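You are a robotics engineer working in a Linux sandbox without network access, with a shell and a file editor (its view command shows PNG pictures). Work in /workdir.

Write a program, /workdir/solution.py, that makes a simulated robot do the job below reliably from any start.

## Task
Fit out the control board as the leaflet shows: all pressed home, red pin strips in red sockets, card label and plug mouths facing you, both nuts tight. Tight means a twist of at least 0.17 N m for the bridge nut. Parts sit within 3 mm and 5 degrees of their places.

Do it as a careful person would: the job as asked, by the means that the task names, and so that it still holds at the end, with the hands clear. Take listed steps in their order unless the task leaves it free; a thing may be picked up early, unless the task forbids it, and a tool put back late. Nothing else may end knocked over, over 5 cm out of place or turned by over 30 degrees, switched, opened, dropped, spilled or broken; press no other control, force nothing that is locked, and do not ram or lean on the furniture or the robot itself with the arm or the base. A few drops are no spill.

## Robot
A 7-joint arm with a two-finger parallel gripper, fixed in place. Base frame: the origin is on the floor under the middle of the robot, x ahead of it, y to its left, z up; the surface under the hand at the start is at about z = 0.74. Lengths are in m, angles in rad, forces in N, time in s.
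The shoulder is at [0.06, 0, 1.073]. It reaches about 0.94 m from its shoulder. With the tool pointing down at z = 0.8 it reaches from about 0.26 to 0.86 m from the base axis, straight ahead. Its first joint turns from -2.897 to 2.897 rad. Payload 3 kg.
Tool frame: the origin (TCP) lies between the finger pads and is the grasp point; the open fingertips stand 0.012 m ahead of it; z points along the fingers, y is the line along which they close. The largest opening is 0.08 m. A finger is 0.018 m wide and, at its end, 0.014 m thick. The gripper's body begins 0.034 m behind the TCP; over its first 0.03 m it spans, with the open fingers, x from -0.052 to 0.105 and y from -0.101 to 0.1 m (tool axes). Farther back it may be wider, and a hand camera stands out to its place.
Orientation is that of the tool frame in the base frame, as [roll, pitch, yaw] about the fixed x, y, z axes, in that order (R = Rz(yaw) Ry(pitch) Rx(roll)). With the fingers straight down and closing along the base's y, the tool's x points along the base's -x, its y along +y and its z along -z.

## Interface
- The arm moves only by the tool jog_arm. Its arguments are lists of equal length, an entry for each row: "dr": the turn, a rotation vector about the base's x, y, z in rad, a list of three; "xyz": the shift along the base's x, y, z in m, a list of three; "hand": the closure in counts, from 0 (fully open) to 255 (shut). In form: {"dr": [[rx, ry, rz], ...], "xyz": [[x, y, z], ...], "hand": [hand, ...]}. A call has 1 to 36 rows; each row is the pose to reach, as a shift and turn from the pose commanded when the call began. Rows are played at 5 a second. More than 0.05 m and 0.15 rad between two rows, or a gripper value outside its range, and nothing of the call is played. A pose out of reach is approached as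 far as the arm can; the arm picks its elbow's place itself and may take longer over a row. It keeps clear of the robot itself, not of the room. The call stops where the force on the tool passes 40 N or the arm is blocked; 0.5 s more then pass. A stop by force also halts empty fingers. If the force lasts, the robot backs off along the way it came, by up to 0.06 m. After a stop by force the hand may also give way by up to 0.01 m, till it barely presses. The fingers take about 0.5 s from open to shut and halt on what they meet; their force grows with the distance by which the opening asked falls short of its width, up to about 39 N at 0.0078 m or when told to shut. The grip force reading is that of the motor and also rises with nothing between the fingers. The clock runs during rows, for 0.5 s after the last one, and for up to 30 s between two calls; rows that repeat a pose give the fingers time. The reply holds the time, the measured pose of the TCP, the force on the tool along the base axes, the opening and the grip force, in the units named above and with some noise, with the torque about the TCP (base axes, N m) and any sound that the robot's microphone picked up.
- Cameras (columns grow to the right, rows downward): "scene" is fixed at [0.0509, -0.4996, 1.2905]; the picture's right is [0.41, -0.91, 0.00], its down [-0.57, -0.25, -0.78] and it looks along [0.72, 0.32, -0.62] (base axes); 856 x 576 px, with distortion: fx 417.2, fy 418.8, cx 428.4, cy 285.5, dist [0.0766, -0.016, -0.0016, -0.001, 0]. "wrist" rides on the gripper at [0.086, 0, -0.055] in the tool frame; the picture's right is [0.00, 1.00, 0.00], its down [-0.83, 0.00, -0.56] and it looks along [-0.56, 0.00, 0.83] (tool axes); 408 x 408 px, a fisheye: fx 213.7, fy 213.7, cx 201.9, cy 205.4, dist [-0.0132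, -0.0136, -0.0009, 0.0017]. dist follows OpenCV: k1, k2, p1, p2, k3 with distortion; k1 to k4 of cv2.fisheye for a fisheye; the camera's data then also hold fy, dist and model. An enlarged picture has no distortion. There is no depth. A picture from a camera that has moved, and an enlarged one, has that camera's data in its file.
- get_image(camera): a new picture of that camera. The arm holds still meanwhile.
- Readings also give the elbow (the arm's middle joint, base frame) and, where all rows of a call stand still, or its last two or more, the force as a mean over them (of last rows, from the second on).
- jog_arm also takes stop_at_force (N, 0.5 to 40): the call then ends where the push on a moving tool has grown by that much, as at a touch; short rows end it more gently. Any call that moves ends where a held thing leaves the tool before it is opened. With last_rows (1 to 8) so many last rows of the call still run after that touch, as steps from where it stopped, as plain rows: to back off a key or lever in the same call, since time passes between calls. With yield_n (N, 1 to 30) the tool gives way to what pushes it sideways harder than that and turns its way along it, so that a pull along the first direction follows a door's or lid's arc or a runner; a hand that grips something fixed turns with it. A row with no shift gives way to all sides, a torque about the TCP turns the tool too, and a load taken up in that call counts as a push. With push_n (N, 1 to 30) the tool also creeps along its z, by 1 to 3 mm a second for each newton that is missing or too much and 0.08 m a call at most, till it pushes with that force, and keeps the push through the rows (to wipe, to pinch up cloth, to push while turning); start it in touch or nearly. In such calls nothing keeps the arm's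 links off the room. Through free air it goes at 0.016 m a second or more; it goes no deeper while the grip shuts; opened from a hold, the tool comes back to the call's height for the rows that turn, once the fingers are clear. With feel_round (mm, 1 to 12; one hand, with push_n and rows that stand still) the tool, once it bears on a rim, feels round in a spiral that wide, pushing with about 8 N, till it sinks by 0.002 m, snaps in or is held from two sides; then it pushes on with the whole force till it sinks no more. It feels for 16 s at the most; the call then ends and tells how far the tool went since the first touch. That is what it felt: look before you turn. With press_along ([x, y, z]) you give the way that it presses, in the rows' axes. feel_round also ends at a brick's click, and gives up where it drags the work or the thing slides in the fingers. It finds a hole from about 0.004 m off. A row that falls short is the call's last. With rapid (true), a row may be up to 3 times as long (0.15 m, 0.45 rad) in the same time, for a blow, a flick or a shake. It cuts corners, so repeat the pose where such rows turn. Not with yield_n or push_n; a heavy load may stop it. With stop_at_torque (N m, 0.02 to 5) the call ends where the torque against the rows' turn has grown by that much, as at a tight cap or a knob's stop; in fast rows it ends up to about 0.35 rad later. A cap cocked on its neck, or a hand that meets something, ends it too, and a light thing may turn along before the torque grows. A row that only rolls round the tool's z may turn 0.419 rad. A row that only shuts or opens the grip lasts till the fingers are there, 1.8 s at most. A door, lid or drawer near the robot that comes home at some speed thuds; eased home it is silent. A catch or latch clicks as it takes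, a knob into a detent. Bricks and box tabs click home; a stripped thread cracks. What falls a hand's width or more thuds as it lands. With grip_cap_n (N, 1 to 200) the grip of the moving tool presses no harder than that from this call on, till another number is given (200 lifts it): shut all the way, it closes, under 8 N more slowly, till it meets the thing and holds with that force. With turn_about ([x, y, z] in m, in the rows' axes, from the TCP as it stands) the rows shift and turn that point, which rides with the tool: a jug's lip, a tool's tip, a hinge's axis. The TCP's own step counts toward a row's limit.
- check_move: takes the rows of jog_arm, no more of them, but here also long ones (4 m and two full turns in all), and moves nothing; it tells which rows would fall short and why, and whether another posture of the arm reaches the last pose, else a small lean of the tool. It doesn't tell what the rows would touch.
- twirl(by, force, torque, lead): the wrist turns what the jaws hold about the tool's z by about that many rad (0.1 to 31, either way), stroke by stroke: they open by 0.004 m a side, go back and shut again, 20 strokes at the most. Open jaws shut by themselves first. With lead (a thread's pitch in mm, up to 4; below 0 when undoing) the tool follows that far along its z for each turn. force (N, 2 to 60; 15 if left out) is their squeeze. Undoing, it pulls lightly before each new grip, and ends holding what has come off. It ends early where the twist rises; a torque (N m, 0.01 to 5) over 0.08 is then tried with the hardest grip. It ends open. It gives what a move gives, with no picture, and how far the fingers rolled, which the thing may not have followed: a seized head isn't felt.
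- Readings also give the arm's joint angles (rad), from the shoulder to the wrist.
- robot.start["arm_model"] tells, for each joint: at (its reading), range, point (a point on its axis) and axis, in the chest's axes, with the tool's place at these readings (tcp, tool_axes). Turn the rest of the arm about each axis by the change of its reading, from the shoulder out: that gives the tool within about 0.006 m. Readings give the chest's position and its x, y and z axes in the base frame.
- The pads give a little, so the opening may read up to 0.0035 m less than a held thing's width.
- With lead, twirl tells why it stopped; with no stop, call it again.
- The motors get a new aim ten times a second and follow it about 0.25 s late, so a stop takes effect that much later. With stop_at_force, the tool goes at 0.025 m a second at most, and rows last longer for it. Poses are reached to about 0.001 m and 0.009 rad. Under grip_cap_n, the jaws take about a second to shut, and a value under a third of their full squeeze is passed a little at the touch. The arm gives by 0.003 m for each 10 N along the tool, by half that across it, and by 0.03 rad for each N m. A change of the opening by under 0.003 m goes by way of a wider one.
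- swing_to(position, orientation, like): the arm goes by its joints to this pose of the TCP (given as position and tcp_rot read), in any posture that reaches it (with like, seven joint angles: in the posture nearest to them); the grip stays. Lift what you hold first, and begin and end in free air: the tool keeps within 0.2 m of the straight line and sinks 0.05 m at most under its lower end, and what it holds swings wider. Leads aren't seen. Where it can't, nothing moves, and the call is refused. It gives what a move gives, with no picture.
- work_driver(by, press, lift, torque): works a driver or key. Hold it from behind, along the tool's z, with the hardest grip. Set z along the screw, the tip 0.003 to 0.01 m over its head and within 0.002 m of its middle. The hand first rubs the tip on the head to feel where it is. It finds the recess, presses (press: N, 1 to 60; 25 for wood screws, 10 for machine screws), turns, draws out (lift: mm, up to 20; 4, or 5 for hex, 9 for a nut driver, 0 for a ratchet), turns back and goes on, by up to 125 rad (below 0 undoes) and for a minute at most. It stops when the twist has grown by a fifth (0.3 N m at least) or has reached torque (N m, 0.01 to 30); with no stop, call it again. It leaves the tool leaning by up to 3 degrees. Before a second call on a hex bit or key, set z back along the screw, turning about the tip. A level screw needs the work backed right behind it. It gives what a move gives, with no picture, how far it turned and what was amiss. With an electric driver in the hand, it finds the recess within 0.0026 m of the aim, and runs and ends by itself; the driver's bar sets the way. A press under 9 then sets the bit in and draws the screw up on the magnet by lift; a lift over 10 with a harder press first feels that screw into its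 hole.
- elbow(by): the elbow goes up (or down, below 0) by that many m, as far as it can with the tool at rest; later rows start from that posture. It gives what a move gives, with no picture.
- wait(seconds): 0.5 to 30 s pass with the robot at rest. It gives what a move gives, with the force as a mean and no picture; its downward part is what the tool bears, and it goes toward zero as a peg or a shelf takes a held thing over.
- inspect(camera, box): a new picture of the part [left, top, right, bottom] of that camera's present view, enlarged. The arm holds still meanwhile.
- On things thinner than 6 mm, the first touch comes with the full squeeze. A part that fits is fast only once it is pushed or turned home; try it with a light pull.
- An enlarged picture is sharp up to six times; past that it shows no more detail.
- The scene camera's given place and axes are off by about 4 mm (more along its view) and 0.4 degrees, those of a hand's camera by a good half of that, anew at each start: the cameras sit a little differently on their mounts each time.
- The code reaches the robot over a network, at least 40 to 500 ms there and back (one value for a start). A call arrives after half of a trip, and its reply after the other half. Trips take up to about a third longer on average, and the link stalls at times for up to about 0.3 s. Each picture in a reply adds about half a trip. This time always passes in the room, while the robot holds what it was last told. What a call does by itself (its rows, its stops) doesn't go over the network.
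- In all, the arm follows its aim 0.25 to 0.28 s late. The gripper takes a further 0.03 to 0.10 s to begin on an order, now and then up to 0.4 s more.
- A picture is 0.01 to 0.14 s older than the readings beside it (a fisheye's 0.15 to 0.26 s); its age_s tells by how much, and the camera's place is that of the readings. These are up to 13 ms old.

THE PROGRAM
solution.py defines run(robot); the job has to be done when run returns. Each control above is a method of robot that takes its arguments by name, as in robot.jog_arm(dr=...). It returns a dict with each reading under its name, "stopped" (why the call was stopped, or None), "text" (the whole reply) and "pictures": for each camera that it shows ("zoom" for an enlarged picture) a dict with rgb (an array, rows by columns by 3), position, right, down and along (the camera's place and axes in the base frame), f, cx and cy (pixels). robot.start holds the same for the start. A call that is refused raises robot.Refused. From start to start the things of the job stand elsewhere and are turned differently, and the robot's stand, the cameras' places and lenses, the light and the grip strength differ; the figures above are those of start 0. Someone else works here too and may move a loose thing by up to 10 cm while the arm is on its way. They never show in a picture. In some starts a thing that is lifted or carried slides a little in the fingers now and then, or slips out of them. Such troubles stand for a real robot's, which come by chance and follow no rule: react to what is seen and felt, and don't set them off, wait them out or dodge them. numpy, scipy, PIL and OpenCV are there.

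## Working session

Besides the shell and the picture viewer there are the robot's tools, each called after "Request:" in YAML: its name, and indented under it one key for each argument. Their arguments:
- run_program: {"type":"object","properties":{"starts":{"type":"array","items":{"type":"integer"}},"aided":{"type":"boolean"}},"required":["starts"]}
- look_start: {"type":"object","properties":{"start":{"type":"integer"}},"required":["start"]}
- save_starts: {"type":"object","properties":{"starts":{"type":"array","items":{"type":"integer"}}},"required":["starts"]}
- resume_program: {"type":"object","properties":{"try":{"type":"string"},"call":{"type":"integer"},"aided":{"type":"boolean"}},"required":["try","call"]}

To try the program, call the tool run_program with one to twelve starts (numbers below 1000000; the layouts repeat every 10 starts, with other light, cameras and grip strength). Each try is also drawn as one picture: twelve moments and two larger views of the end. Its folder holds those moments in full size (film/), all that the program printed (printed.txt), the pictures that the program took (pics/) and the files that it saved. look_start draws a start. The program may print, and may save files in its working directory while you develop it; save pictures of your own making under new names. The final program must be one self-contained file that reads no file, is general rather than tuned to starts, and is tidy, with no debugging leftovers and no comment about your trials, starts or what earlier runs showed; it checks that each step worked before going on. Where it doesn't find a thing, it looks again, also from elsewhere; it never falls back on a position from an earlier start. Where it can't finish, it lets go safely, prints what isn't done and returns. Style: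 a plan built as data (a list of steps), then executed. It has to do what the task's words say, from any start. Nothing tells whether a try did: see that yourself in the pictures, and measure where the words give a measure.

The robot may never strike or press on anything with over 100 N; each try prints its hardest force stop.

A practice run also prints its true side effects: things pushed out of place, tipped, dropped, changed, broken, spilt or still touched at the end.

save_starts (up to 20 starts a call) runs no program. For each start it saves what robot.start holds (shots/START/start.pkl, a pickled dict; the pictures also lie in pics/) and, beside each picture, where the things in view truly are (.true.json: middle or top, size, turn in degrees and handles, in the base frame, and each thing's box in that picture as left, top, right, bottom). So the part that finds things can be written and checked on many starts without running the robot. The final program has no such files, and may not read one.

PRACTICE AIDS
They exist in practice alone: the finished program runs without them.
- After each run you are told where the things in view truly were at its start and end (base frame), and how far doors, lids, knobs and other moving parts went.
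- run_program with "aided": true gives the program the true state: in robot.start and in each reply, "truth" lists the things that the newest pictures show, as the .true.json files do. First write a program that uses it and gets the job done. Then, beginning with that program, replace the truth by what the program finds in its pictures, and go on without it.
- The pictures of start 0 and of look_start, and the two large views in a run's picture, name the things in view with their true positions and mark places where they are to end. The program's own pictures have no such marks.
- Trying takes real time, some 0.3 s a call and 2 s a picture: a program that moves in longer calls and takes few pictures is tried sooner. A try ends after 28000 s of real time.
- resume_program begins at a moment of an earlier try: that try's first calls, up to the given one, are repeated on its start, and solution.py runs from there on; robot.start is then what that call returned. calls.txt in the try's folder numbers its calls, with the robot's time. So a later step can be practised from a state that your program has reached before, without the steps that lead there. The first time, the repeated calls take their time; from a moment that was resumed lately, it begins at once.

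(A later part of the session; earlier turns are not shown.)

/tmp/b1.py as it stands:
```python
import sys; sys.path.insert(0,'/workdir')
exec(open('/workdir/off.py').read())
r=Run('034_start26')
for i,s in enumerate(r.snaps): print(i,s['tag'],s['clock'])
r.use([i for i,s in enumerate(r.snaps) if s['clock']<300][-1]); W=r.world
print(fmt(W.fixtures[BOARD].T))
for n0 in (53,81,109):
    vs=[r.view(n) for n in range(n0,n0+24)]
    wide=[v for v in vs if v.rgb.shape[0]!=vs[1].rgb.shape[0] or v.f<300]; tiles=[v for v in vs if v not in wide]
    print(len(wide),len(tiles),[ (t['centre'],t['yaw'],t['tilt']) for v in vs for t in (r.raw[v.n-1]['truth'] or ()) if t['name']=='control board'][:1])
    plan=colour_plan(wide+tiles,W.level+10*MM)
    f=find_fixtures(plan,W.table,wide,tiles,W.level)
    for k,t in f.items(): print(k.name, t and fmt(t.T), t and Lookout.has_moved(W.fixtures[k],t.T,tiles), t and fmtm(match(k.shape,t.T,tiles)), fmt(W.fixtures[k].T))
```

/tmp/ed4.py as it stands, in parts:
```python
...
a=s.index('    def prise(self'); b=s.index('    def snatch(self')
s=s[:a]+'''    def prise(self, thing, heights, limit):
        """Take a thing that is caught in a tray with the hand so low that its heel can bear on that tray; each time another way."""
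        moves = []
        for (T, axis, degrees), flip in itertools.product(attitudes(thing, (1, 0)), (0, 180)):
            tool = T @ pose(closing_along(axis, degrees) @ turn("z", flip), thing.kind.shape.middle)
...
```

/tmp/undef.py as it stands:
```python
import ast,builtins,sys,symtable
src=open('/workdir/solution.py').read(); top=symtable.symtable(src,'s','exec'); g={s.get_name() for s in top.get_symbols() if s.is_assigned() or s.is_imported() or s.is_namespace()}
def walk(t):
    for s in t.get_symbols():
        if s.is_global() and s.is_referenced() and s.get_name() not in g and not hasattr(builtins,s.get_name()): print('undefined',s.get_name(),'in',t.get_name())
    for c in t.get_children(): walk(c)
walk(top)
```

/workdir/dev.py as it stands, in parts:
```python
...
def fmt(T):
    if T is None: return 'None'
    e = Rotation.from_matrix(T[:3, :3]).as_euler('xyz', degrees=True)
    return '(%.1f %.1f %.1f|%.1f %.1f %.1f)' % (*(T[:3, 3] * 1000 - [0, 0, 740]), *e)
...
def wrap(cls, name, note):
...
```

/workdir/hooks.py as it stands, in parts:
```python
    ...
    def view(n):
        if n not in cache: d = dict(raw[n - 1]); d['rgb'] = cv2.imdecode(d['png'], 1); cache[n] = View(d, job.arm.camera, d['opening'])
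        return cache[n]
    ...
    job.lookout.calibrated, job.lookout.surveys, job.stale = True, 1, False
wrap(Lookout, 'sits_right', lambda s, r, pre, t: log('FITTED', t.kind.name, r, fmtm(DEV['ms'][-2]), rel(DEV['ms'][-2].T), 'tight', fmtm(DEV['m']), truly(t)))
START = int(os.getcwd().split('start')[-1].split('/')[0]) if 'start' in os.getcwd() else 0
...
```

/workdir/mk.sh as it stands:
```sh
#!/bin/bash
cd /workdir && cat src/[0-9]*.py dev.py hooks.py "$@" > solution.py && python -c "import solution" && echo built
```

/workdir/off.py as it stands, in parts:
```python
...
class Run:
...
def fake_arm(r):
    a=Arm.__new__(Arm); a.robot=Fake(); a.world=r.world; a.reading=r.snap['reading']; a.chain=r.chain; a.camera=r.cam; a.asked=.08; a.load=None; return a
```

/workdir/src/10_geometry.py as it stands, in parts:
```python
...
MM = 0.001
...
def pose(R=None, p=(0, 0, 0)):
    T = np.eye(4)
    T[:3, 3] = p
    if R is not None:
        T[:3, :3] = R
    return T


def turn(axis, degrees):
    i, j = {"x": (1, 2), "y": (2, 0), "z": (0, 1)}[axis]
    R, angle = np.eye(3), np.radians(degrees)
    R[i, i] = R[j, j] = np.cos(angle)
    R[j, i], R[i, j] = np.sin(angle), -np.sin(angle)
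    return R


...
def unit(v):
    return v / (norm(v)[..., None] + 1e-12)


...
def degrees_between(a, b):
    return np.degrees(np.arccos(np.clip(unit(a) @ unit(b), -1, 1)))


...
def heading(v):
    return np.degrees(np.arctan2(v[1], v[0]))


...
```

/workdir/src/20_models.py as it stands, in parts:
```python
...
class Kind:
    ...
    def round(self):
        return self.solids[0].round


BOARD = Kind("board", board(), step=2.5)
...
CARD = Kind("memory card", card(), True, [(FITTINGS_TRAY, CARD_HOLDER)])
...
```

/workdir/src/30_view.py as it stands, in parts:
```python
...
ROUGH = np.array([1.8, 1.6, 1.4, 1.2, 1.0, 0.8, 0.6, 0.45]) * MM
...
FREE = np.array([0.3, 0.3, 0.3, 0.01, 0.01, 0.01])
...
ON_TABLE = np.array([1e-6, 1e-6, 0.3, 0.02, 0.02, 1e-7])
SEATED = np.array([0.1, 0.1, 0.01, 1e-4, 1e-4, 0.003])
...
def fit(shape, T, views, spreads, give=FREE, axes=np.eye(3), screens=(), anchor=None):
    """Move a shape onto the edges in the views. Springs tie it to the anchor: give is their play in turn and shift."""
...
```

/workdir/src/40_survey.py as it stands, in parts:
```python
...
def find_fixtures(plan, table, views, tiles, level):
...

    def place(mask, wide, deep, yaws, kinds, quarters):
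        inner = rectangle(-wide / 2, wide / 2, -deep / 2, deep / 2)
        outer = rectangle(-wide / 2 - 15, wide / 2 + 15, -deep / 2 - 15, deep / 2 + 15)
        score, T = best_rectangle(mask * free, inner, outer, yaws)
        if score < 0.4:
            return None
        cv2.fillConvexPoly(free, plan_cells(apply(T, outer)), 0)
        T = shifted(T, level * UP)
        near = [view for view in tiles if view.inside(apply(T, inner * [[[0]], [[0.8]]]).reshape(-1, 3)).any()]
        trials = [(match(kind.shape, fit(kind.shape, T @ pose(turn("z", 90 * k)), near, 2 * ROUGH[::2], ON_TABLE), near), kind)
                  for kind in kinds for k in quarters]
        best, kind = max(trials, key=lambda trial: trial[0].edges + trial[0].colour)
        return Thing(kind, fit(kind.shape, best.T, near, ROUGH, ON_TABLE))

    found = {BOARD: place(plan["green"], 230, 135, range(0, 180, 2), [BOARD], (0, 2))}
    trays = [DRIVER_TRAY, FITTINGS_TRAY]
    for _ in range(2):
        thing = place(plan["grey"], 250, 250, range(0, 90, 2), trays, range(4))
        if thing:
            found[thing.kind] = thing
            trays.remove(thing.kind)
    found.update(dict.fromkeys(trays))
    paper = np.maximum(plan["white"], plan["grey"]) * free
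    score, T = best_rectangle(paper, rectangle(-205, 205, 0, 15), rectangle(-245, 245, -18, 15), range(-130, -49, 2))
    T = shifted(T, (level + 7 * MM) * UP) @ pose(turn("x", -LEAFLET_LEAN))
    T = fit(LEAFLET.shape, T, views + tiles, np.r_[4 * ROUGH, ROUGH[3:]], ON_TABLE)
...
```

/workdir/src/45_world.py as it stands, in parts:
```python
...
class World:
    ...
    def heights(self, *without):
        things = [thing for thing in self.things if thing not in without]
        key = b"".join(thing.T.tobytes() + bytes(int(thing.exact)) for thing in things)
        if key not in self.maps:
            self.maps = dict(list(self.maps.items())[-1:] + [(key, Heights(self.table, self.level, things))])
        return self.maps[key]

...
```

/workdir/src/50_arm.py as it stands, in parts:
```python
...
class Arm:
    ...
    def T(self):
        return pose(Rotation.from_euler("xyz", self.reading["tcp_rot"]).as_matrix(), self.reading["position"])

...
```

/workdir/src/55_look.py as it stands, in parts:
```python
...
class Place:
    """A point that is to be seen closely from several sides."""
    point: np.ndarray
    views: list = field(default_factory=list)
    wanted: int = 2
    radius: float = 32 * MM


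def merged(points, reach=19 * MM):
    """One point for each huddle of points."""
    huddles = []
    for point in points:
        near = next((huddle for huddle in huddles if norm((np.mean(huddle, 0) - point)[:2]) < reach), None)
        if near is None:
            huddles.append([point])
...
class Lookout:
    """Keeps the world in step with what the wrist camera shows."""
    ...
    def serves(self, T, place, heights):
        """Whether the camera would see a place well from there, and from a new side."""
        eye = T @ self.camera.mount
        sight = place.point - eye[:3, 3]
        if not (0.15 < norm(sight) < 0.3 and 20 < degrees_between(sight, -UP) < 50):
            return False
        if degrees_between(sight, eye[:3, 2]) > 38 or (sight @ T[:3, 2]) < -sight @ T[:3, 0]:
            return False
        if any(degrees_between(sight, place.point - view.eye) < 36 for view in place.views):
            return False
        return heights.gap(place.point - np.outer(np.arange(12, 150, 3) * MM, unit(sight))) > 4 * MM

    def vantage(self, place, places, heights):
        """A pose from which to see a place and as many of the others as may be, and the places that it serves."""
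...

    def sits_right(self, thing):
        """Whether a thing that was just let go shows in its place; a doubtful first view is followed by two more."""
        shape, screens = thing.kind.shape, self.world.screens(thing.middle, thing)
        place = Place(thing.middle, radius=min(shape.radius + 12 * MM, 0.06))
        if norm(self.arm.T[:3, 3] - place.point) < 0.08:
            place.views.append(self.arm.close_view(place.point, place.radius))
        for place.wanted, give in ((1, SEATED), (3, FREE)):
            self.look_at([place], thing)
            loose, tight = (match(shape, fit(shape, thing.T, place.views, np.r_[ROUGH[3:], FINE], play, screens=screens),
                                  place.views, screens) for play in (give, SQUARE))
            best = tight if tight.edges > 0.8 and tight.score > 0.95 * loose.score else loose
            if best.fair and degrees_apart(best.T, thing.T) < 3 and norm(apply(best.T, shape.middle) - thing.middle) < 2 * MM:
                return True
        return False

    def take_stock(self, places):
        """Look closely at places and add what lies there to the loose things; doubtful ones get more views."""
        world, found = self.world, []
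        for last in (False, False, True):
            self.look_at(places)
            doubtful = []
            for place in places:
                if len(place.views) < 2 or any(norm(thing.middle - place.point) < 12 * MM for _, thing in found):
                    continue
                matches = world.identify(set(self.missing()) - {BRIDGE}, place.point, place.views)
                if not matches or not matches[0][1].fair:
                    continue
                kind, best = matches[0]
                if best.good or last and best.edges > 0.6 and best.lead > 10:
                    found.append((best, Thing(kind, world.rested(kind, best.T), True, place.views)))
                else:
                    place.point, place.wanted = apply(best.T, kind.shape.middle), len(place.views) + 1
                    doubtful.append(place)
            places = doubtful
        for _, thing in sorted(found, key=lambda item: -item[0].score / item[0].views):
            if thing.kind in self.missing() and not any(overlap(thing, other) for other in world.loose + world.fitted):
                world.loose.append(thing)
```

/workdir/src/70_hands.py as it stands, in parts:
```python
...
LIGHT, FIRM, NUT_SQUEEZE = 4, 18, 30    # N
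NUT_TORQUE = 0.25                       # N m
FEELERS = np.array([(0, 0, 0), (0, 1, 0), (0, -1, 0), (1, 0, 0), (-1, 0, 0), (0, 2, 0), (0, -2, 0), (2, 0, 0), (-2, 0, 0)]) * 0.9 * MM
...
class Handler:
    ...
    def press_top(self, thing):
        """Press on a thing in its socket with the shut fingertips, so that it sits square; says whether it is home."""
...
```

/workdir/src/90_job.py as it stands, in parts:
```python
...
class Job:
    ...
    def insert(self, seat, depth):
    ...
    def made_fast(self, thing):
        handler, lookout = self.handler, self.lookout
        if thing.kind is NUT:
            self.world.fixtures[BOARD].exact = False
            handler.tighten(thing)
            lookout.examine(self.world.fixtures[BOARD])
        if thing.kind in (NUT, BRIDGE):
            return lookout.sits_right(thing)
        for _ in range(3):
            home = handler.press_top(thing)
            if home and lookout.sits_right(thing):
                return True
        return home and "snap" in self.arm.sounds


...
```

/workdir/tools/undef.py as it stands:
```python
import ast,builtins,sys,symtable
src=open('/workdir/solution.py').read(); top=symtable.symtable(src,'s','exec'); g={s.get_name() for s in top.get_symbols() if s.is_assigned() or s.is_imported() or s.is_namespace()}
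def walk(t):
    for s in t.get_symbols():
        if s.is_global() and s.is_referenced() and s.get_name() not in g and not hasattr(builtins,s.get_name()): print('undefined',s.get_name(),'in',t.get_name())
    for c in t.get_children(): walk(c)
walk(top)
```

```bash
cd /workdir; cat > /tmp/e1.py <<'E'
import sys; sys.path.insert(0,'/tmp'); from sub import *
f='src/40_survey.py'
sub(f,'def place(mask, wide, deep, yaws, kinds, quarters):','def place(mask, wide, deep, yaws, kinds, offsets):')
sub(f,'''fit(kind.shape, T @ pose(turn("z", 90 * k)), near, 2 * ROUGH[::2], ON_TABLE), near), kind)
                  for kind in kinds for k in quarters]''','''fit(kind.shape, T @ offset, near, 2 * ROUGH[::2], ON_TABLE), near), kind)
                  for kind in kinds for offset in offsets]''')
sub(f,'''    found = {BOARD: place(plan["green"], 230, 135, range(0, 180, 2), [BOARD], (0, 2))}
''','''    covered = [pose(turn("z", yaw), (0, y * MM, 0)) for yaw in (0, 180) for y in (-22, 0, 22)]     # the bridge hides a strip
    found = {BOARD: place(plan["green"], 230, 135, range(0, 180, 2), [BOARD], covered)}
''')
sub(f,'range(0, 90, 2), trays, range(4))','range(0, 90, 2), trays, [pose(turn("z", 90 * k)) for k in range(4)])')
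f='src/70_hands.py'
sub(f,'NUT_TORQUE = 0.25 ','NUT_TORQUE = 0.22 ')
f='src/55_look.py'
sub(f,'''    radius: float = 32 * MM

''','''    radius: float = 32 * MM
    side: np.ndarray = None     # the side that further views are to show, if that matters

    def unread(self, kind, T):
        """Whether this is a card on edge whose label, which tells its top from its foot, shows in no view yet."""
        facing = -T[:3, 1]
        return kind is CARD and abs(facing[2]) < 0.5 and all(unit(view.eye - self.point) @ facing < 0.25 for view in self.views)

''')
sub(f,'''        if any(degrees_between(sight, place.point - view.eye) < 36 for view in place.views):
            return False
''','''        if any(degrees_between(sight, place.point - view.eye) < 36 for view in place.views):
            return False
        if place.side is not None and unit(sight) @ place.side > -0.3:
            return False
''')
sub(f,'''                if best.good or last and best.edges > 0.6 and best.lead > 10:
''','''                place.side = -best.T[:3, 1] if place.unread(kind, best.T) else None
                if best.good and (last or place.side is None) or last and best.edges > 0.6 and best.lead > 10:
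''')
sub(f,'''    def sits_right(self, thing):
        """Whether a thing that was just let go shows in its place; a doubtful first view is followed by two more."""''','''    def sits_right(self, thing, doubted=False):
        """Whether a thing that was just let go shows in its place; in doubt, the first view is followed by two more."""''')
sub(f,'for place.wanted, give in ((1, SEATED), (3, FREE)):','for place.wanted, give in ((1, SEATED), (3, FREE))[doubted:]:')
f='src/90_job.py'
sub(f,'''        for _ in range(3):
            home = handler.press_top(thing)
            if home and lookout.sits_right(thing):''','''        for doubted in (False, True, True):
            home = handler.press_top(thing)
            if home and lookout.sits_right(thing, doubted):''')
sub('hooks.py',"wrap(Lookout, 'sits_right', lambda s, r, pre, t:","wrap(Lookout, 'sits_right', lambda s, r, pre, t, *a:")
E
python /tmp/e1.py; timeout 300 python /tmp/b1.py | grep board; grep -n "class Match" -A32 src/30_view.py
```

```text
board (460.9 11.8 -0.1|0.0 -0.0 8.8) True s3229 e0.69 c0.56 l7434 dinf (519.1 -32.5 -0.1|0.0 0.0 3.6)
board (460.6 12.1 -0.1|0.0 0.0 9.0) True s5882 e0.66 c0.66 l7582 dinf (519.1 -32.5 -0.1|0.0 0.0 3.6)
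board (461.0 12.3 -0.1|0.0 0.0 9.2) True s5173 e0.69 c0.64 l7122 dinf (519.1 -32.5 -0.1|0.0 0.0 3.6)
229:class Match:
230-    """How well a shape at a pose agrees with some views."""
231-    T: np.ndarray
232-    score: float    # grows with all that it explains, in mm of edge
233-    edges: float    # share of its edges that were found
234-    colour: float   # share of its faces that have the right colour
235-    length: float   # mm of edge that were in view
236-    views: int
237-    lead: float = np.inf    # of its score over that of the pose turned back to front
238-
239-    @property
240-    def fair(self):
241-        return self.edges > 0.45 and self.colour > 0.4 and self.score > 12 * self.views
242-
243-    @property
244-    def good(self):
245-        return self.fair and self.edges > 0.75 and self.length > 60 and self.lead > 20
246-
247-
248-def match(shape, T, views, screens=()):
249-    length = found = area = right = 1e-9
250-    for view in views:
251-        points, uv, normal, _, worth = outline(shape, T, view, screens)
252-        if not len(points):
253-            continue
254-        worth = worth * shape.step / MM
255-        length += worth.sum()
256-        found += worth @ view.edge_match(uv, normal, max(0.7, 0.25 * MM * view.scale(points.mean(0))))
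257-        skin = apply(T, shape.skin)
258-        telling = view.inside(skin) & (shape.skin_colour != COLOURS.index("any"))
259-        index, size = shape.skin_seen(apply(inverse(T), view.eye), telling)
260-        seen = view.shows(skin[index], screens)
261-        index, size = index[seen], size[seen] / MM ** 2
```

```bash
cd /workdir; grep -h "FITTED" runs/031_start*/log.txt | grep -v " True " | cut -c1-200; grep -h "FITTED memory card" runs/03[123]_start*/log.txt | cut -c1-160; grep -h "identify.*memory card" runs/030_start*/log.txt | cut -c1-200; cat mock.py | head -70
```

```text
2886.6 378.4 p315 FITTED memory card False s321 e0.85 c0.81 l445 dinf [86.9 -3.6 11.8|-2.8 2.8 2.6] TRUE gold stepper d d[-13.1  41.8  -2.7] dyaw -0 tilt 1/0 z[14. 36.]
2914.9 379.1 p318 FITTED memory card False s314 e0.84 c0.82 l437 dinf [86.8 -3.4 12.3|-2.3 2.3 2.3] TRUE gold stepper d d[-13.1  41.8  -2.7] dyaw -0 tilt 1/0 z[14. 36.]
2944.4 379.7 p321 FITTED memory card False s318 e0.85 c0.83 l432 dinf [86.6 -3.3 12.1|-2.6 2.9 2.8] TRUE gold stepper d d[-13.1  41.8  -2.7] dyaw -0 tilt 1/0 z[14. 36.]
1751.8 213.4 p206 FITTED plug False s380 e0.91 c0.94 l333 dinf [-89.5 -46.5 12.6|-3.4 -0.9 0.3] TRUE terminal plug d[-0.1  0.1 -0.5] dyaw 0 tilt 0/0 z[13. 36.]
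1782.0 213.9 p209 FITTED plug False s387 e0.91 c0.94 l348 dinf [-89.5 -46.5 12.8|-3.4 -1.0 -0.4] TRUE terminal plug d[-0.1  0.1 -0.5] dyaw 0 tilt 0/0 z[13. 36.]
1812.2 214.5 p212 FITTED plug False s386 e0.91 c0.94 l348 dinf [-89.6 -46.6 12.8|-4.0 -0.7 0.1] TRUE terminal plug d[-0.1  0.1 -0.5] dyaw 0 tilt 1/0 z[13. 36.]
1875.0 215.8 p217 FITTED plug False s395 e0.93 c0.94 l354 dinf [-55.7 -46.1 12.9|-2.7 -0.7 -1.1] TRUE terminal plug d[-0.1  0.3 -0.5] dyaw 0 tilt 1/0 z[13. 36.]
1904.8 216.4 p220 FITTED plug False s403 e0.93 c0.94 l367 dinf [-55.6 -46.1 12.8|-2.8 -0.6 -1.3] TRUE terminal plug d[-0.1  0.3 -0.5] dyaw 0 tilt 1/0 z[13. 36.]
1934.7 217.0 p223 FITTED plug False s388 e0.91 c0.94 l354 dinf [-55.8 -46.4 12.9|-3.3 -0.4 -1.0] TRUE terminal plug d[-0.1  0.3 -0.5] dyaw 0 tilt 0/0 z[13. 36.]
2070.6 222.4 p232 FITTED plug False s389 e0.91 c0.94 l354 dinf [-21.7 -46.4 13.0|-3.4 -0.7 -0.5] TRUE terminal plug d[-0.1  0.6 -0.5] dyaw 0 tilt 0/0 z[13. 36.]
2101.0 223.0 p235 FITTED plug False s383 e0.89 c0.94 l354 dinf [-21.7 -46.3 13.1|-3.5 -0.8 -0.4] TRUE terminal plug d[-0.1  0.6 -0.5] dyaw 0 tilt 1/0 z[13. 36.]
2281.4 237.2 p248 FITTED memory card False s285 e0.83 c0.82 l357 dinf [86.2 -2.5 12.7|-0.5 4.6 4.5] TRUE gold stepper d d[-13.1  42.1  -2.7] dyaw 0 tilt 0/0 z[14. 36.]
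2309.1 238.0 p251 FITTED memory card False s288 e0.83 c0.83 l357 dinf [86.3 -2.3 12.6|-0.6 4.2 4.0] TRUE gold stepper d d[-13.1  42.1  -2.7] dyaw 0 tilt 0/0 z[14. 36.]
2336.9 238.6 p254 FITTED memory card False s285 e0.83 c0.82 l357 dinf [86.2 -2.3 12.5|-0.5 4.9 4.4] TRUE gold stepper d d[-13.1  42.1  -2.7] dyaw 0 tilt 0/0 z[14. 36.]
2492.3 330.5 p340 FITTED memory card False s284 e0.82 c0.80 l398 dinf [86.1 -3.6 12.6|-2.9 4.2 3.2] TRUE gold stepper d d[-12.5  42.   -2.8] dyaw 0 tilt 1/0 z[14. 36.]
2519.2 331.3 p343 FITTED memory card False s318 e0.85 c0.85 l400 dinf [86.8 -3.4 12.1|-3.1 3.3 3.2] TRUE gold stepper d d[-12.5  42.   -2.8] dyaw 0 tilt 1/0 z[14. 36.]
2546.3 332.0 p346 FITTED memory card False s297 e0.84 c0.84 l377 dinf [86.5 -3.2 12.0|-2.4 3.9 3.6] TRUE gold stepper d d[-12.5  42.   -2.8] dyaw 0 tilt 1/0 z[14. 36.]
1694.5 222.6 p210 FITTED memory card False s337 e0.87 c0.83 l448 dinf [87.0 -3.6 12.6|-2.1 2.1 2.5] TRUE gold stepper d d[-13.1  42.1  -2.6] dyaw -0 tilt 0/0 z[14. 36.]
1718.9 223.2 p213 FITTED memory card False s345 e0.88 c0.83 l454 dinf [87.2 -3.8 12.3|-2.5 2.1 2.3] TRUE gold stepper d d[-13.1  42.1  -2.6] dyaw -0 tilt 0/0 z[14. 36.]
1742.5 223.8 p216 FITTED memory card False s313 e0.84 c0.78 l462 dinf [86.8 -3.9 12.5|-2.3 2.5 2.4] TRUE gold stepper d d[-13.1  42.1  -2.6] dyaw -0 tilt 0/0 z[14. 36.]
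2235.1 325.0 p255 FITTED memory card True s81 e0.91 c0.65 l165 dinf [87.9 -3.3 12.4|-2.1 0.4 1.5] TRUE gold stepper d d[-13.6  41.7  -2.7] dyaw 0 tilt 1/0 z[14.
2886.6 378.4 p315 FITTED memory card False s321 e0.85 c0.81 l445 dinf [86.9 -3.6 11.8|-2.8 2.8 2.6] TRUE gold stepper d d[-13.1  41.8  -2.7] dyaw -0 tilt 1/0 z[
2914.9 379.1 p318 FITTED memory card False s314 e0.84 c0.82 l437 dinf [86.8 -3.4 12.3|-2.3 2.3 2.3] TRUE gold stepper d d[-13.1  41.8  -2.7] dyaw -0 tilt 1/0 z[
2944.4 379.7 p321 FITTED memory card False s318 e0.85 c0.83 l432 dinf [86.6 -3.3 12.1|-2.6 2.9 2.8] TRUE gold stepper d d[-13.1  41.8  -2.7] dyaw -0 tilt 1/0 z[
2611.7 454.9 p502 FITTED memory card True s427 e0.97 c0.84 l487 dinf [87.6 -1.4 11.8|-0.5 0.9 0.8] TRUE gold stepper d d[-13.4  42.2  -2.8] dyaw -0 tilt 1/0 z[1
2281.4 237.2 p248 FITTED memory card False s285 e0.83 c0.82 l357 dinf [86.2 -2.5 12.7|-0.5 4.6 4.5] TRUE gold stepper d d[-13.1  42.1  -2.7] dyaw 0 tilt 0/0 z[1
2309.1 238.0 p251 FITTED memory card False s288 e0.83 c0.83 l357 dinf [86.3 -2.3 12.6|-0.6 4.2 4.0] TRUE gold stepper d d[-13.1  42.1  -2.7] dyaw 0 tilt 0/0 z[1
2336.9 238.6 p254 FITTED memory card False s285 e0.83 c0.82 l357 dinf [86.2 -2.3 12.5|-0.5 4.9 4.4] TRUE gold stepper d d[-13.1  42.1  -2.7] dyaw 0 tilt 0/0 z[1
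2492.3 330.5 p340 FITTED memory card False s284 e0.82 c0.80 l398 dinf [86.1 -3.6 12.6|-2.9 4.2 3.2] TRUE gold stepper d d[-12.5  42.   -2.8] dyaw 0 tilt 1/0 z[1
2519.2 331.3 p343 FITTED memory card False s318 e0.85 c0.85 l400 dinf [86.8 -3.4 12.1|-3.1 3.3 3.2] TRUE gold stepper d d[-12.5  42.   -2.8] dyaw 0 tilt 1/0 z[1
2546.3 332.0 p346 FITTED memory card False s297 e0.84 c0.84 l377 dinf [86.5 -3.2 12.0|-2.4 3.9 3.6] TRUE gold stepper d d[-12.5  42.   -2.8] dyaw 0 tilt 1/0 z[1
2071.1 256.7 p303 FITTED memory card True s392 e0.98 c0.94 l366 dinf [87.8 -2.3 11.5|-0.7 -0.1 -1.6] TRUE gold stepper d d[-13.3  41.6  -2.7] dyaw -0 tilt 1/0 z
1694.5 222.6 p210 FITTED memory card False s337 e0.87 c0.83 l448 dinf [87.0 -3.6 12.6|-2.1 2.1 2.5] TRUE gold stepper d d[-13.1  42.1  -2.6] dyaw -0 tilt 0/0 z[
1718.9 223.2 p213 FITTED memory card False s345 e0.88 c0.83 l454 dinf [87.2 -3.8 12.3|-2.5 2.1 2.3] TRUE gold stepper d d[-13.1  42.1  -2.6] dyaw -0 tilt 0/0 z[
1742.5 223.8 p216 FITTED memory card False s313 e0.84 c0.78 l462 dinf [86.8 -3.9 12.5|-2.3 2.5 2.4] TRUE gold stepper d d[-13.1  42.1  -2.6] dyaw -0 tilt 0/0 z[
 648.2  21.7 p97 FITTED memory card True s68 e0.83 c0.60 l170 dinf [90.4 -3.5 17.5|-2.2 -8.7 2.0] tight s65 e0.97 c0.79 l108 dinf TRUE gold stepper d d[-43.7  4
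 316.3  16.3 p53 FITTED memory card True s23 e0.81 c0.35 l77 dinf [87.6 -2.2 11.5|1.0 1.2 4.8] tight s95 e0.97 c1.00 l155 dinf TRUE terminal plug d[ 58.6 105.6 
 302.2  47.1 p84 identify [ 580. -317.   20.] [46, 50] memory card s283 e0.95 c0.88 l258 d217 (582.3 -317.4 3.8|-0.0 -0.0 -90.3); blue driver s-217 e0.19 c0.31 l648 d7 ;
 302.2  60.1 p84 identify [635. 209.  13.] [73, 74] blue driver s484 e0.90 c0.97 l716 d62 (634.0 206.9 3.7|0.0 -0.2 162.5); memory card s31 e0.29 c0.62 l498 d156 ;
 288.9  50.4 p76 identify [ 585. -263.   16.] [45, 49] memory card s56 e0.75 c0.48 l334 d100 (575.7 -262.7 2.6|-15.2 8.4 -86.3); nut s70 e0.17 c0.81 l189 dinf ;
 242.2  45.0 p88 identify [ 584. -264.   16.] [75, 88] memory card s301 e0.96 c0.87 l266 d247 (583.0 -266.7 3.7|-0.0 0.0 -89.8);
 242.2  54.9 p88 identify [741. 231.  13.] [39, 43] blue driver s463 e0.85 c0.98 l704 d63 (735.4 231.5 4.2|0.3 -0.4 52.8); memory card s56 e0.40 c0.66 l417 d181 ;
 255.7  47.4 p80 identify [ 584. -273.   17.] [45, 52] memory card s272 e0.96 c0.81 l262 d147 (583.5 -271.2 3.4|-0.0 0.0 -90.2); blue driver s-102 e0.40 c0.21 l697 d16 ;
 255.7  66.3 p80 identify [747. 445.  13.] [70, 80] blue driver s463 e0.90 c0.94 l679 d45 (746.9 441.6 3.8|-0.0 -0.0 73.3); memory card s-5 e0.33 c0.66 l417 d114 ;
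 255.7  86.3 p80 identify [ 544. -383.    9.] [51, 57] blue fuse s203 e0.91 c0.86 l233 dinf (549.7 -392.2 1.6|-90.2 -0.4 1.2); memory card s-83 e0.51 c0.72 l137 d77 ;
 277.9  48.0 p90 identify [ 562. -345.   20.] [67, 72] memory card s200 e0.87 c0.93 l236 d158 (562.8 -345.0 2.0|-4.2 0.3 -84.3); blue fuse s2 e0.50 c0.45 l195 dinf ;
 261.4  46.5 p102 identify [ 581. -318.   20.] [77, 87] memory card s221 e0.97 c0.95 l268 d88 (581.0 -317.8 3.9|-3.3 -0.5 -90.3); blue fuse s52 e0.78 c0.50 l155 dinf ;
 261.4  66.3 p102 identify [ 637. -355.   13.] [83, 91] blue fuse s263 e0.94 c0.96 l269 dinf (647.9 -346.5 6.2|88.8 -0.1 -39.6); memory card s25 e0.31 c0.60 l464 d170 ;
 261.4  68.3 p102 identify [ 598. -303.   13.] [84, 92] nut s137 e0.08 c0.94 l278 dinf (593.8 -297.5 27.5|159.7 -5.6 -142.0); memory card s-27 e0.62 c0.44 l233 d3 ;
 228.3  47.7 p86 identify [ 581. -217.   20.] [44, 49] memory card s351 e0.99 c0.89 l269 d326 (582.4 -216.8 3.9|-0.0 0.0 -89.9); blue driver s6 e0.47 c0.47 l600 d1 ;
 228.3  56.6 p86 identify [768. 304.  13.] [71, 75] blue driver s485 e0.87 c1.00 l719 d77 (764.7 303.6 4.3|-0.0 -0.0 114.5); memory card s-26 e0.44 c0.67 l308 d84 ;
 228.3  59.3 p86 identify [747. 343.  13.] [76, 84] blue driver s484 e0.89 c0.95 l710 d75 (747.7 344.4 4.0|-0.0 -0.0 68.2); memory card s155 e0.43 c0.77 l395 d328 ;
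 228.3  73.3 p86 identify [ 593. -232.   13.] [46, 51] memory card s41 e0.38 c0.61 l378 d95 (574.1 -217.0 22.8|-128.1 0.6 -89.4); nut s59 e0.13 c0.93 l203 dinf ;
 255.5  46.5 p88 identify [ 581. -267.   20.] [43, 49] memory card s256 e0.98 c0.89 l303 d125 (581.7 -266.7 4.3|-3.1 0.1 -89.9);
 255.5  63.3 p88 identify [ 599. -250.   13.] [45, 54] nut s147 e0.11 c0.96 l276 dinf (590.2 -249.5 24.9|-161.2 7.9 -96.6); memory card s-128 e0.47 c0.40 l234 d19 ;
 255.5  65.4 p88 identify [ 539. -291.   13.] [46, 55] blue fuse s276 e0.93 c0.99 l295 dinf (527.9 -290.1 13.8|-112.7 0.5 -89.1); memory card s48 e0.60 c0.47 l367 d61 ;
 255.5  77.4 p88 identify [721. 392.  13.] [70, 77] blue driver s474 e0.87 c1.00 l699 d65 (717.3 393.2 4.7|-0.4 -0.2 76.9); memory card s-36 e0.37 c0.81 l224 d56 ;
 255.5  80.7 p88 identify [661. 343.  13.] [71, 78] blue driver s487 e0.94 c0.92 l726 d41 (660.8 344.8 4.7|0.0 -0.3 91.3); memory card s139 e0.37 c0.69 l490 d259 ;
"""flow smoke test of solution.py (dev build) with a kinematic stand-in for the robot; vision is stubbed to agree"""
import sys, os, pickle, numpy as np, importlib.util, traceback
folder = '/workdir/runs/' + (sys.argv[1] if len(sys.argv) > 1 else '030_start28'); P_FAULT = float(sys.argv[2]) if len(sys.argv) > 2 else 0
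d = '/tmp/mock_start' + folder.split('start')[-1]; os.system('rm -rf %s; mkdir -p %s' % (d, d)); os.chdir(d)
spec = importlib.util.spec_from_file_location('S', '/workdir/solution.py'); S = importlib.util.module_from_spec(spec); sys.modules['S'] = S; spec.loader.exec_module(S)
rng = np.random.default_rng(int(sys.argv[3]) if len(sys.argv) > 3 else 0)
start = pickle.load(open('/workdir/shots/0/start.pkl', 'rb'))
class Robot:
    class Refused(Exception): pass
    def __init__(s):
        s.start = start; s.chain = S.Chain(start); s.q = np.array(start['joint angles']); s.clock = 0; s.open = .08; s.tw = 0
        s.T = S.pose(S.Rotation.from_euler('xyz', start['tcp_rot']).as_matrix(), start['position'])
    def reply(s, **k):
        return {'position': s.T[:3, 3].tolist(), 'tcp_rot': S.Rotation.from_matrix(s.T[:3, :3]).as_euler('xyz').tolist(), 'joint angles': s.q.tolist(), 'opening': s.open,
                'ft_force': [0, 0, 0], 'moment': [0, 0, 0], 'gripper_force': 0, 'clock': s.clock, 'stopped': None, 'text': '', **k}
    def jog_arm(s, xyz, dr, hand, **o):
        assert 1 <= len(xyz) <= 36
        steps = np.diff([[0] * 3] + xyz, axis=0); assert S.norm(steps).max() <= 0.05, steps
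        s.clock += len(xyz) / 5 + 1; T0 = s.T; fn = [f.name for f in traceback.extract_stack()]; H = JOB[0].handler
        for p, r in list(zip(xyz, dr))[::-1][::4][::-1]:
            s.T = S.pose(S.rotmat(r) @ T0[:3, :3], T0[:3, 3] + p); s.q = s.chain.solve(s.T, s.q)[0]
        s.open = .08 * (1 - hand[-1] / 255)
        if H.arm.load or 'take' in fn and 'come_over' not in fn: s.open = max(s.open, H.taken.pinch.width)
        if rng.random() < P_FAULT and 'feel_level' not in fn:
            if H.arm.load and rng.random() < .5: s.open = 0; return s.reply(stopped='the held thing left the tool')
            return s.reply(stopped='force')
        if 'stop_at_force' in o and fn[-4:-2].count('press_top') + ('press_top' in fn and 'come_down_on' not in fn): s.T[2, 3] += .004; return s.reply(stopped='as much as was asked')
        if 'push_n' in o and 'slip_in' in fn and o['push_n'] == 4: s.T[2, 3] -= {'nut': .01, 'fan bridge': .019}.get(H.arm.load.kind.name, .008)
        return s.reply(heard='snap') if o.get('push_n', 0) >= 18 and rng.random() > 10 * P_FAULT else s.reply()
    def swing_to(s, position, orientation, like):
        s.T = S.pose(S.Rotation.from_euler('xyz', orientation).as_matrix(), position); s.q = np.array(like); return s.reply()
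    def twirl(s, **k):
        s.tw += 1; s.open = .036; s.clock += 60; return s.reply(stopped='the twist at the wrist rose to the torque asked for' if s.tw % 3 == 0 else None)
    def inspect(s, camera, box):
        F = s.T @ JOB[0].arm.camera.mount; s.clock += 1
        return s.reply(pictures={'zoom': dict(rgb=np.zeros((64, 64, 3), np.uint8), position=F[:3, 3], right=F[:3, 0], down=F[:3, 1], along=F[:3, 2], f=100, cx=32, cy=32)})
    def wait(s, seconds): return s.reply()
JOB = []; init = S.Job.__init__
def _init(self, robot): init(self, robot); JOB.append(self)
S.Job.__init__ = _init
S.fit = lambda shape, T, *a, **k: T
S._match = lambda shape, T, views, *a: S.Match(T, 500, .9, .9, 200, len(views))
def restock(W):
    H = JOB[0].handler; L = JOB[0].lookout; m = MOVE[0]; k = m.thing.kind
    if k not in L.missing(): return
    T = m.goal if m.way != 'socket' or JOB[0].begun and rng.random() < .5 else m.thing.T
    if m.way == 'table': T = S.resting(k, S.settled(k, T), np.r_[S.apply(T, k.shape.middle)[:2], W.level if k is not S.CARD else T[2, 3] - .001])
    W.loose.append(S.Thing(k, S.pose(S.settled(k, T), T[:3, 3]), True))
MOVE = [None]; nm = S.Planner.next_move
def next_move(self, *a): MOVE[0] = nm(self, *a); return MOVE[0]
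S.Planner.next_move = next_move
survey = S.Lookout.survey
def stub(self, *a):
    if not self.world.fixtures: S.preload(JOB[0], folder)
    else: restock(self.world)
S.Lookout.sweep = lambda self: ([], [])
S.colour_cast = lambda views: np.zeros(2)
S.Lookout.refit_fixtures = lambda self, *a: stub(self)
S.Lookout.still_there = lambda *a: True
S.find_bridge = lambda *a: None
S.Lookout.take_stock = lambda self, places: (self.look_at(places), restock(self.world))
S.DEV['limit'] = S.DEV['step_limit'] = 1e9
S.run(Robot())
```

```bash
cd /workdir; cat t_a.py; cat > /tmp/c1.py <<'E'
import sys; sys.path.insert(0,'/workdir')
exec(open('/workdir/off.py').read())
for d in ['030_start2%d'%k for k in (0,1,4,5,6,7,8,9)]:
    r=Run(d); a=fake_arm(r); L=Lookout(a); W=r.world
    c=[t for t in W.loose if t.kind is CARD]
    if not c: print(d,'no card'); continue
    c=c[0]; W.loose.remove(c); p=Place(c.middle,list(c.views)); out=[p.unread(CARD,c.T), round(heading(-c.T[:3,1]))]
    for s in (1,-1):
        p.side=s*-c.T[:3,1]; T,_=L.vantage(p,[p],W.heights()); out.append(T is not None and (fmt(T), round(float(unit((T@a.camera.mount)[:3,3]-p.point)@p.side),2)))
    print(d,out)
E
timeout 300 python /tmp/c1.py
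```

```text
DEV['limit'] = 3700; DEV['step_limit'] = 800
030_start20 [False, 180, ('(499.8 -301.6 129.4|-180.0 0.0 -120.1)', 0.58), ('(694.0 -363.2 129.4|-180.0 0.0 -120.1)', 0.32)]
030_start21 [False, -174, ('(551.9 -344.1 127.2|180.0 0.0 180.0)', 0.74), ('(675.8 -190.9 127.2|180.0 0.0 -60.0)', 0.42)]
030_start24 [False, -180, ('(599.0 -146.7 128.5|180.0 0.0 180.0)', 0.32), ('(678.3 -193.1 128.5|180.0 0.0 -60.0)', 0.64)]
030_start25 [False, 180, ('(543.9 -203.2 157.1|180.0 20.0 120.0)', 0.37), ('(695.7 -316.6 128.5|-180.0 0.0 -119.9)', 0.32)]
030_start26 [False, -174, ('(481.4 -361.5 126.8|180.0 0.0 120.1)', 0.61), ('(658.7 -419.3 126.8|180.0 0.0 60.0)', 0.58)]
030_start27 [False, 180, ('(486.1 -243.8 129.2|-180.0 0.0 -120.0)', 0.69), ('(677.3 -244.0 129.2|180.0 0.0 -60.0)', 0.6)]
030_start28 [False, -180, ('(470.1 -171.1 129.0|180.0 0.0 60.0)', 0.32), ('(608.3 -171.1 129.0|180.0 0.0 60.0)', 0.32)]
030_start29 [False, -180, ('(480.4 -260.3 108.8|-180.0 0.0 -120.0)', 0.71), ('(678.0 -192.8 129.6|180.0 0.0 -60.0)', 0.6)]
```

```bash
cd /workdir; echo "DEV['limit'] = 4200; DEV['step_limit'] = 1000" > t_a.py; ./mk.sh t_a.py; python /tmp/undef.py; timeout 250 python mock.py 2>&1 | tail -5; rm -rf old/src_1415; cp -r src old/src_1415; df -h /workdir | tail -1; free -m
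```

```text
built
The board is fitted out.
203 MB 2264 s 27 cpu 148 pics
/dev/vda        252G  2.9G   79G   4% /
               total        used        free      shared  buff/cache   available
Mem:            3984         365        3179          13         666        3619
Swap:              0           0           0
```

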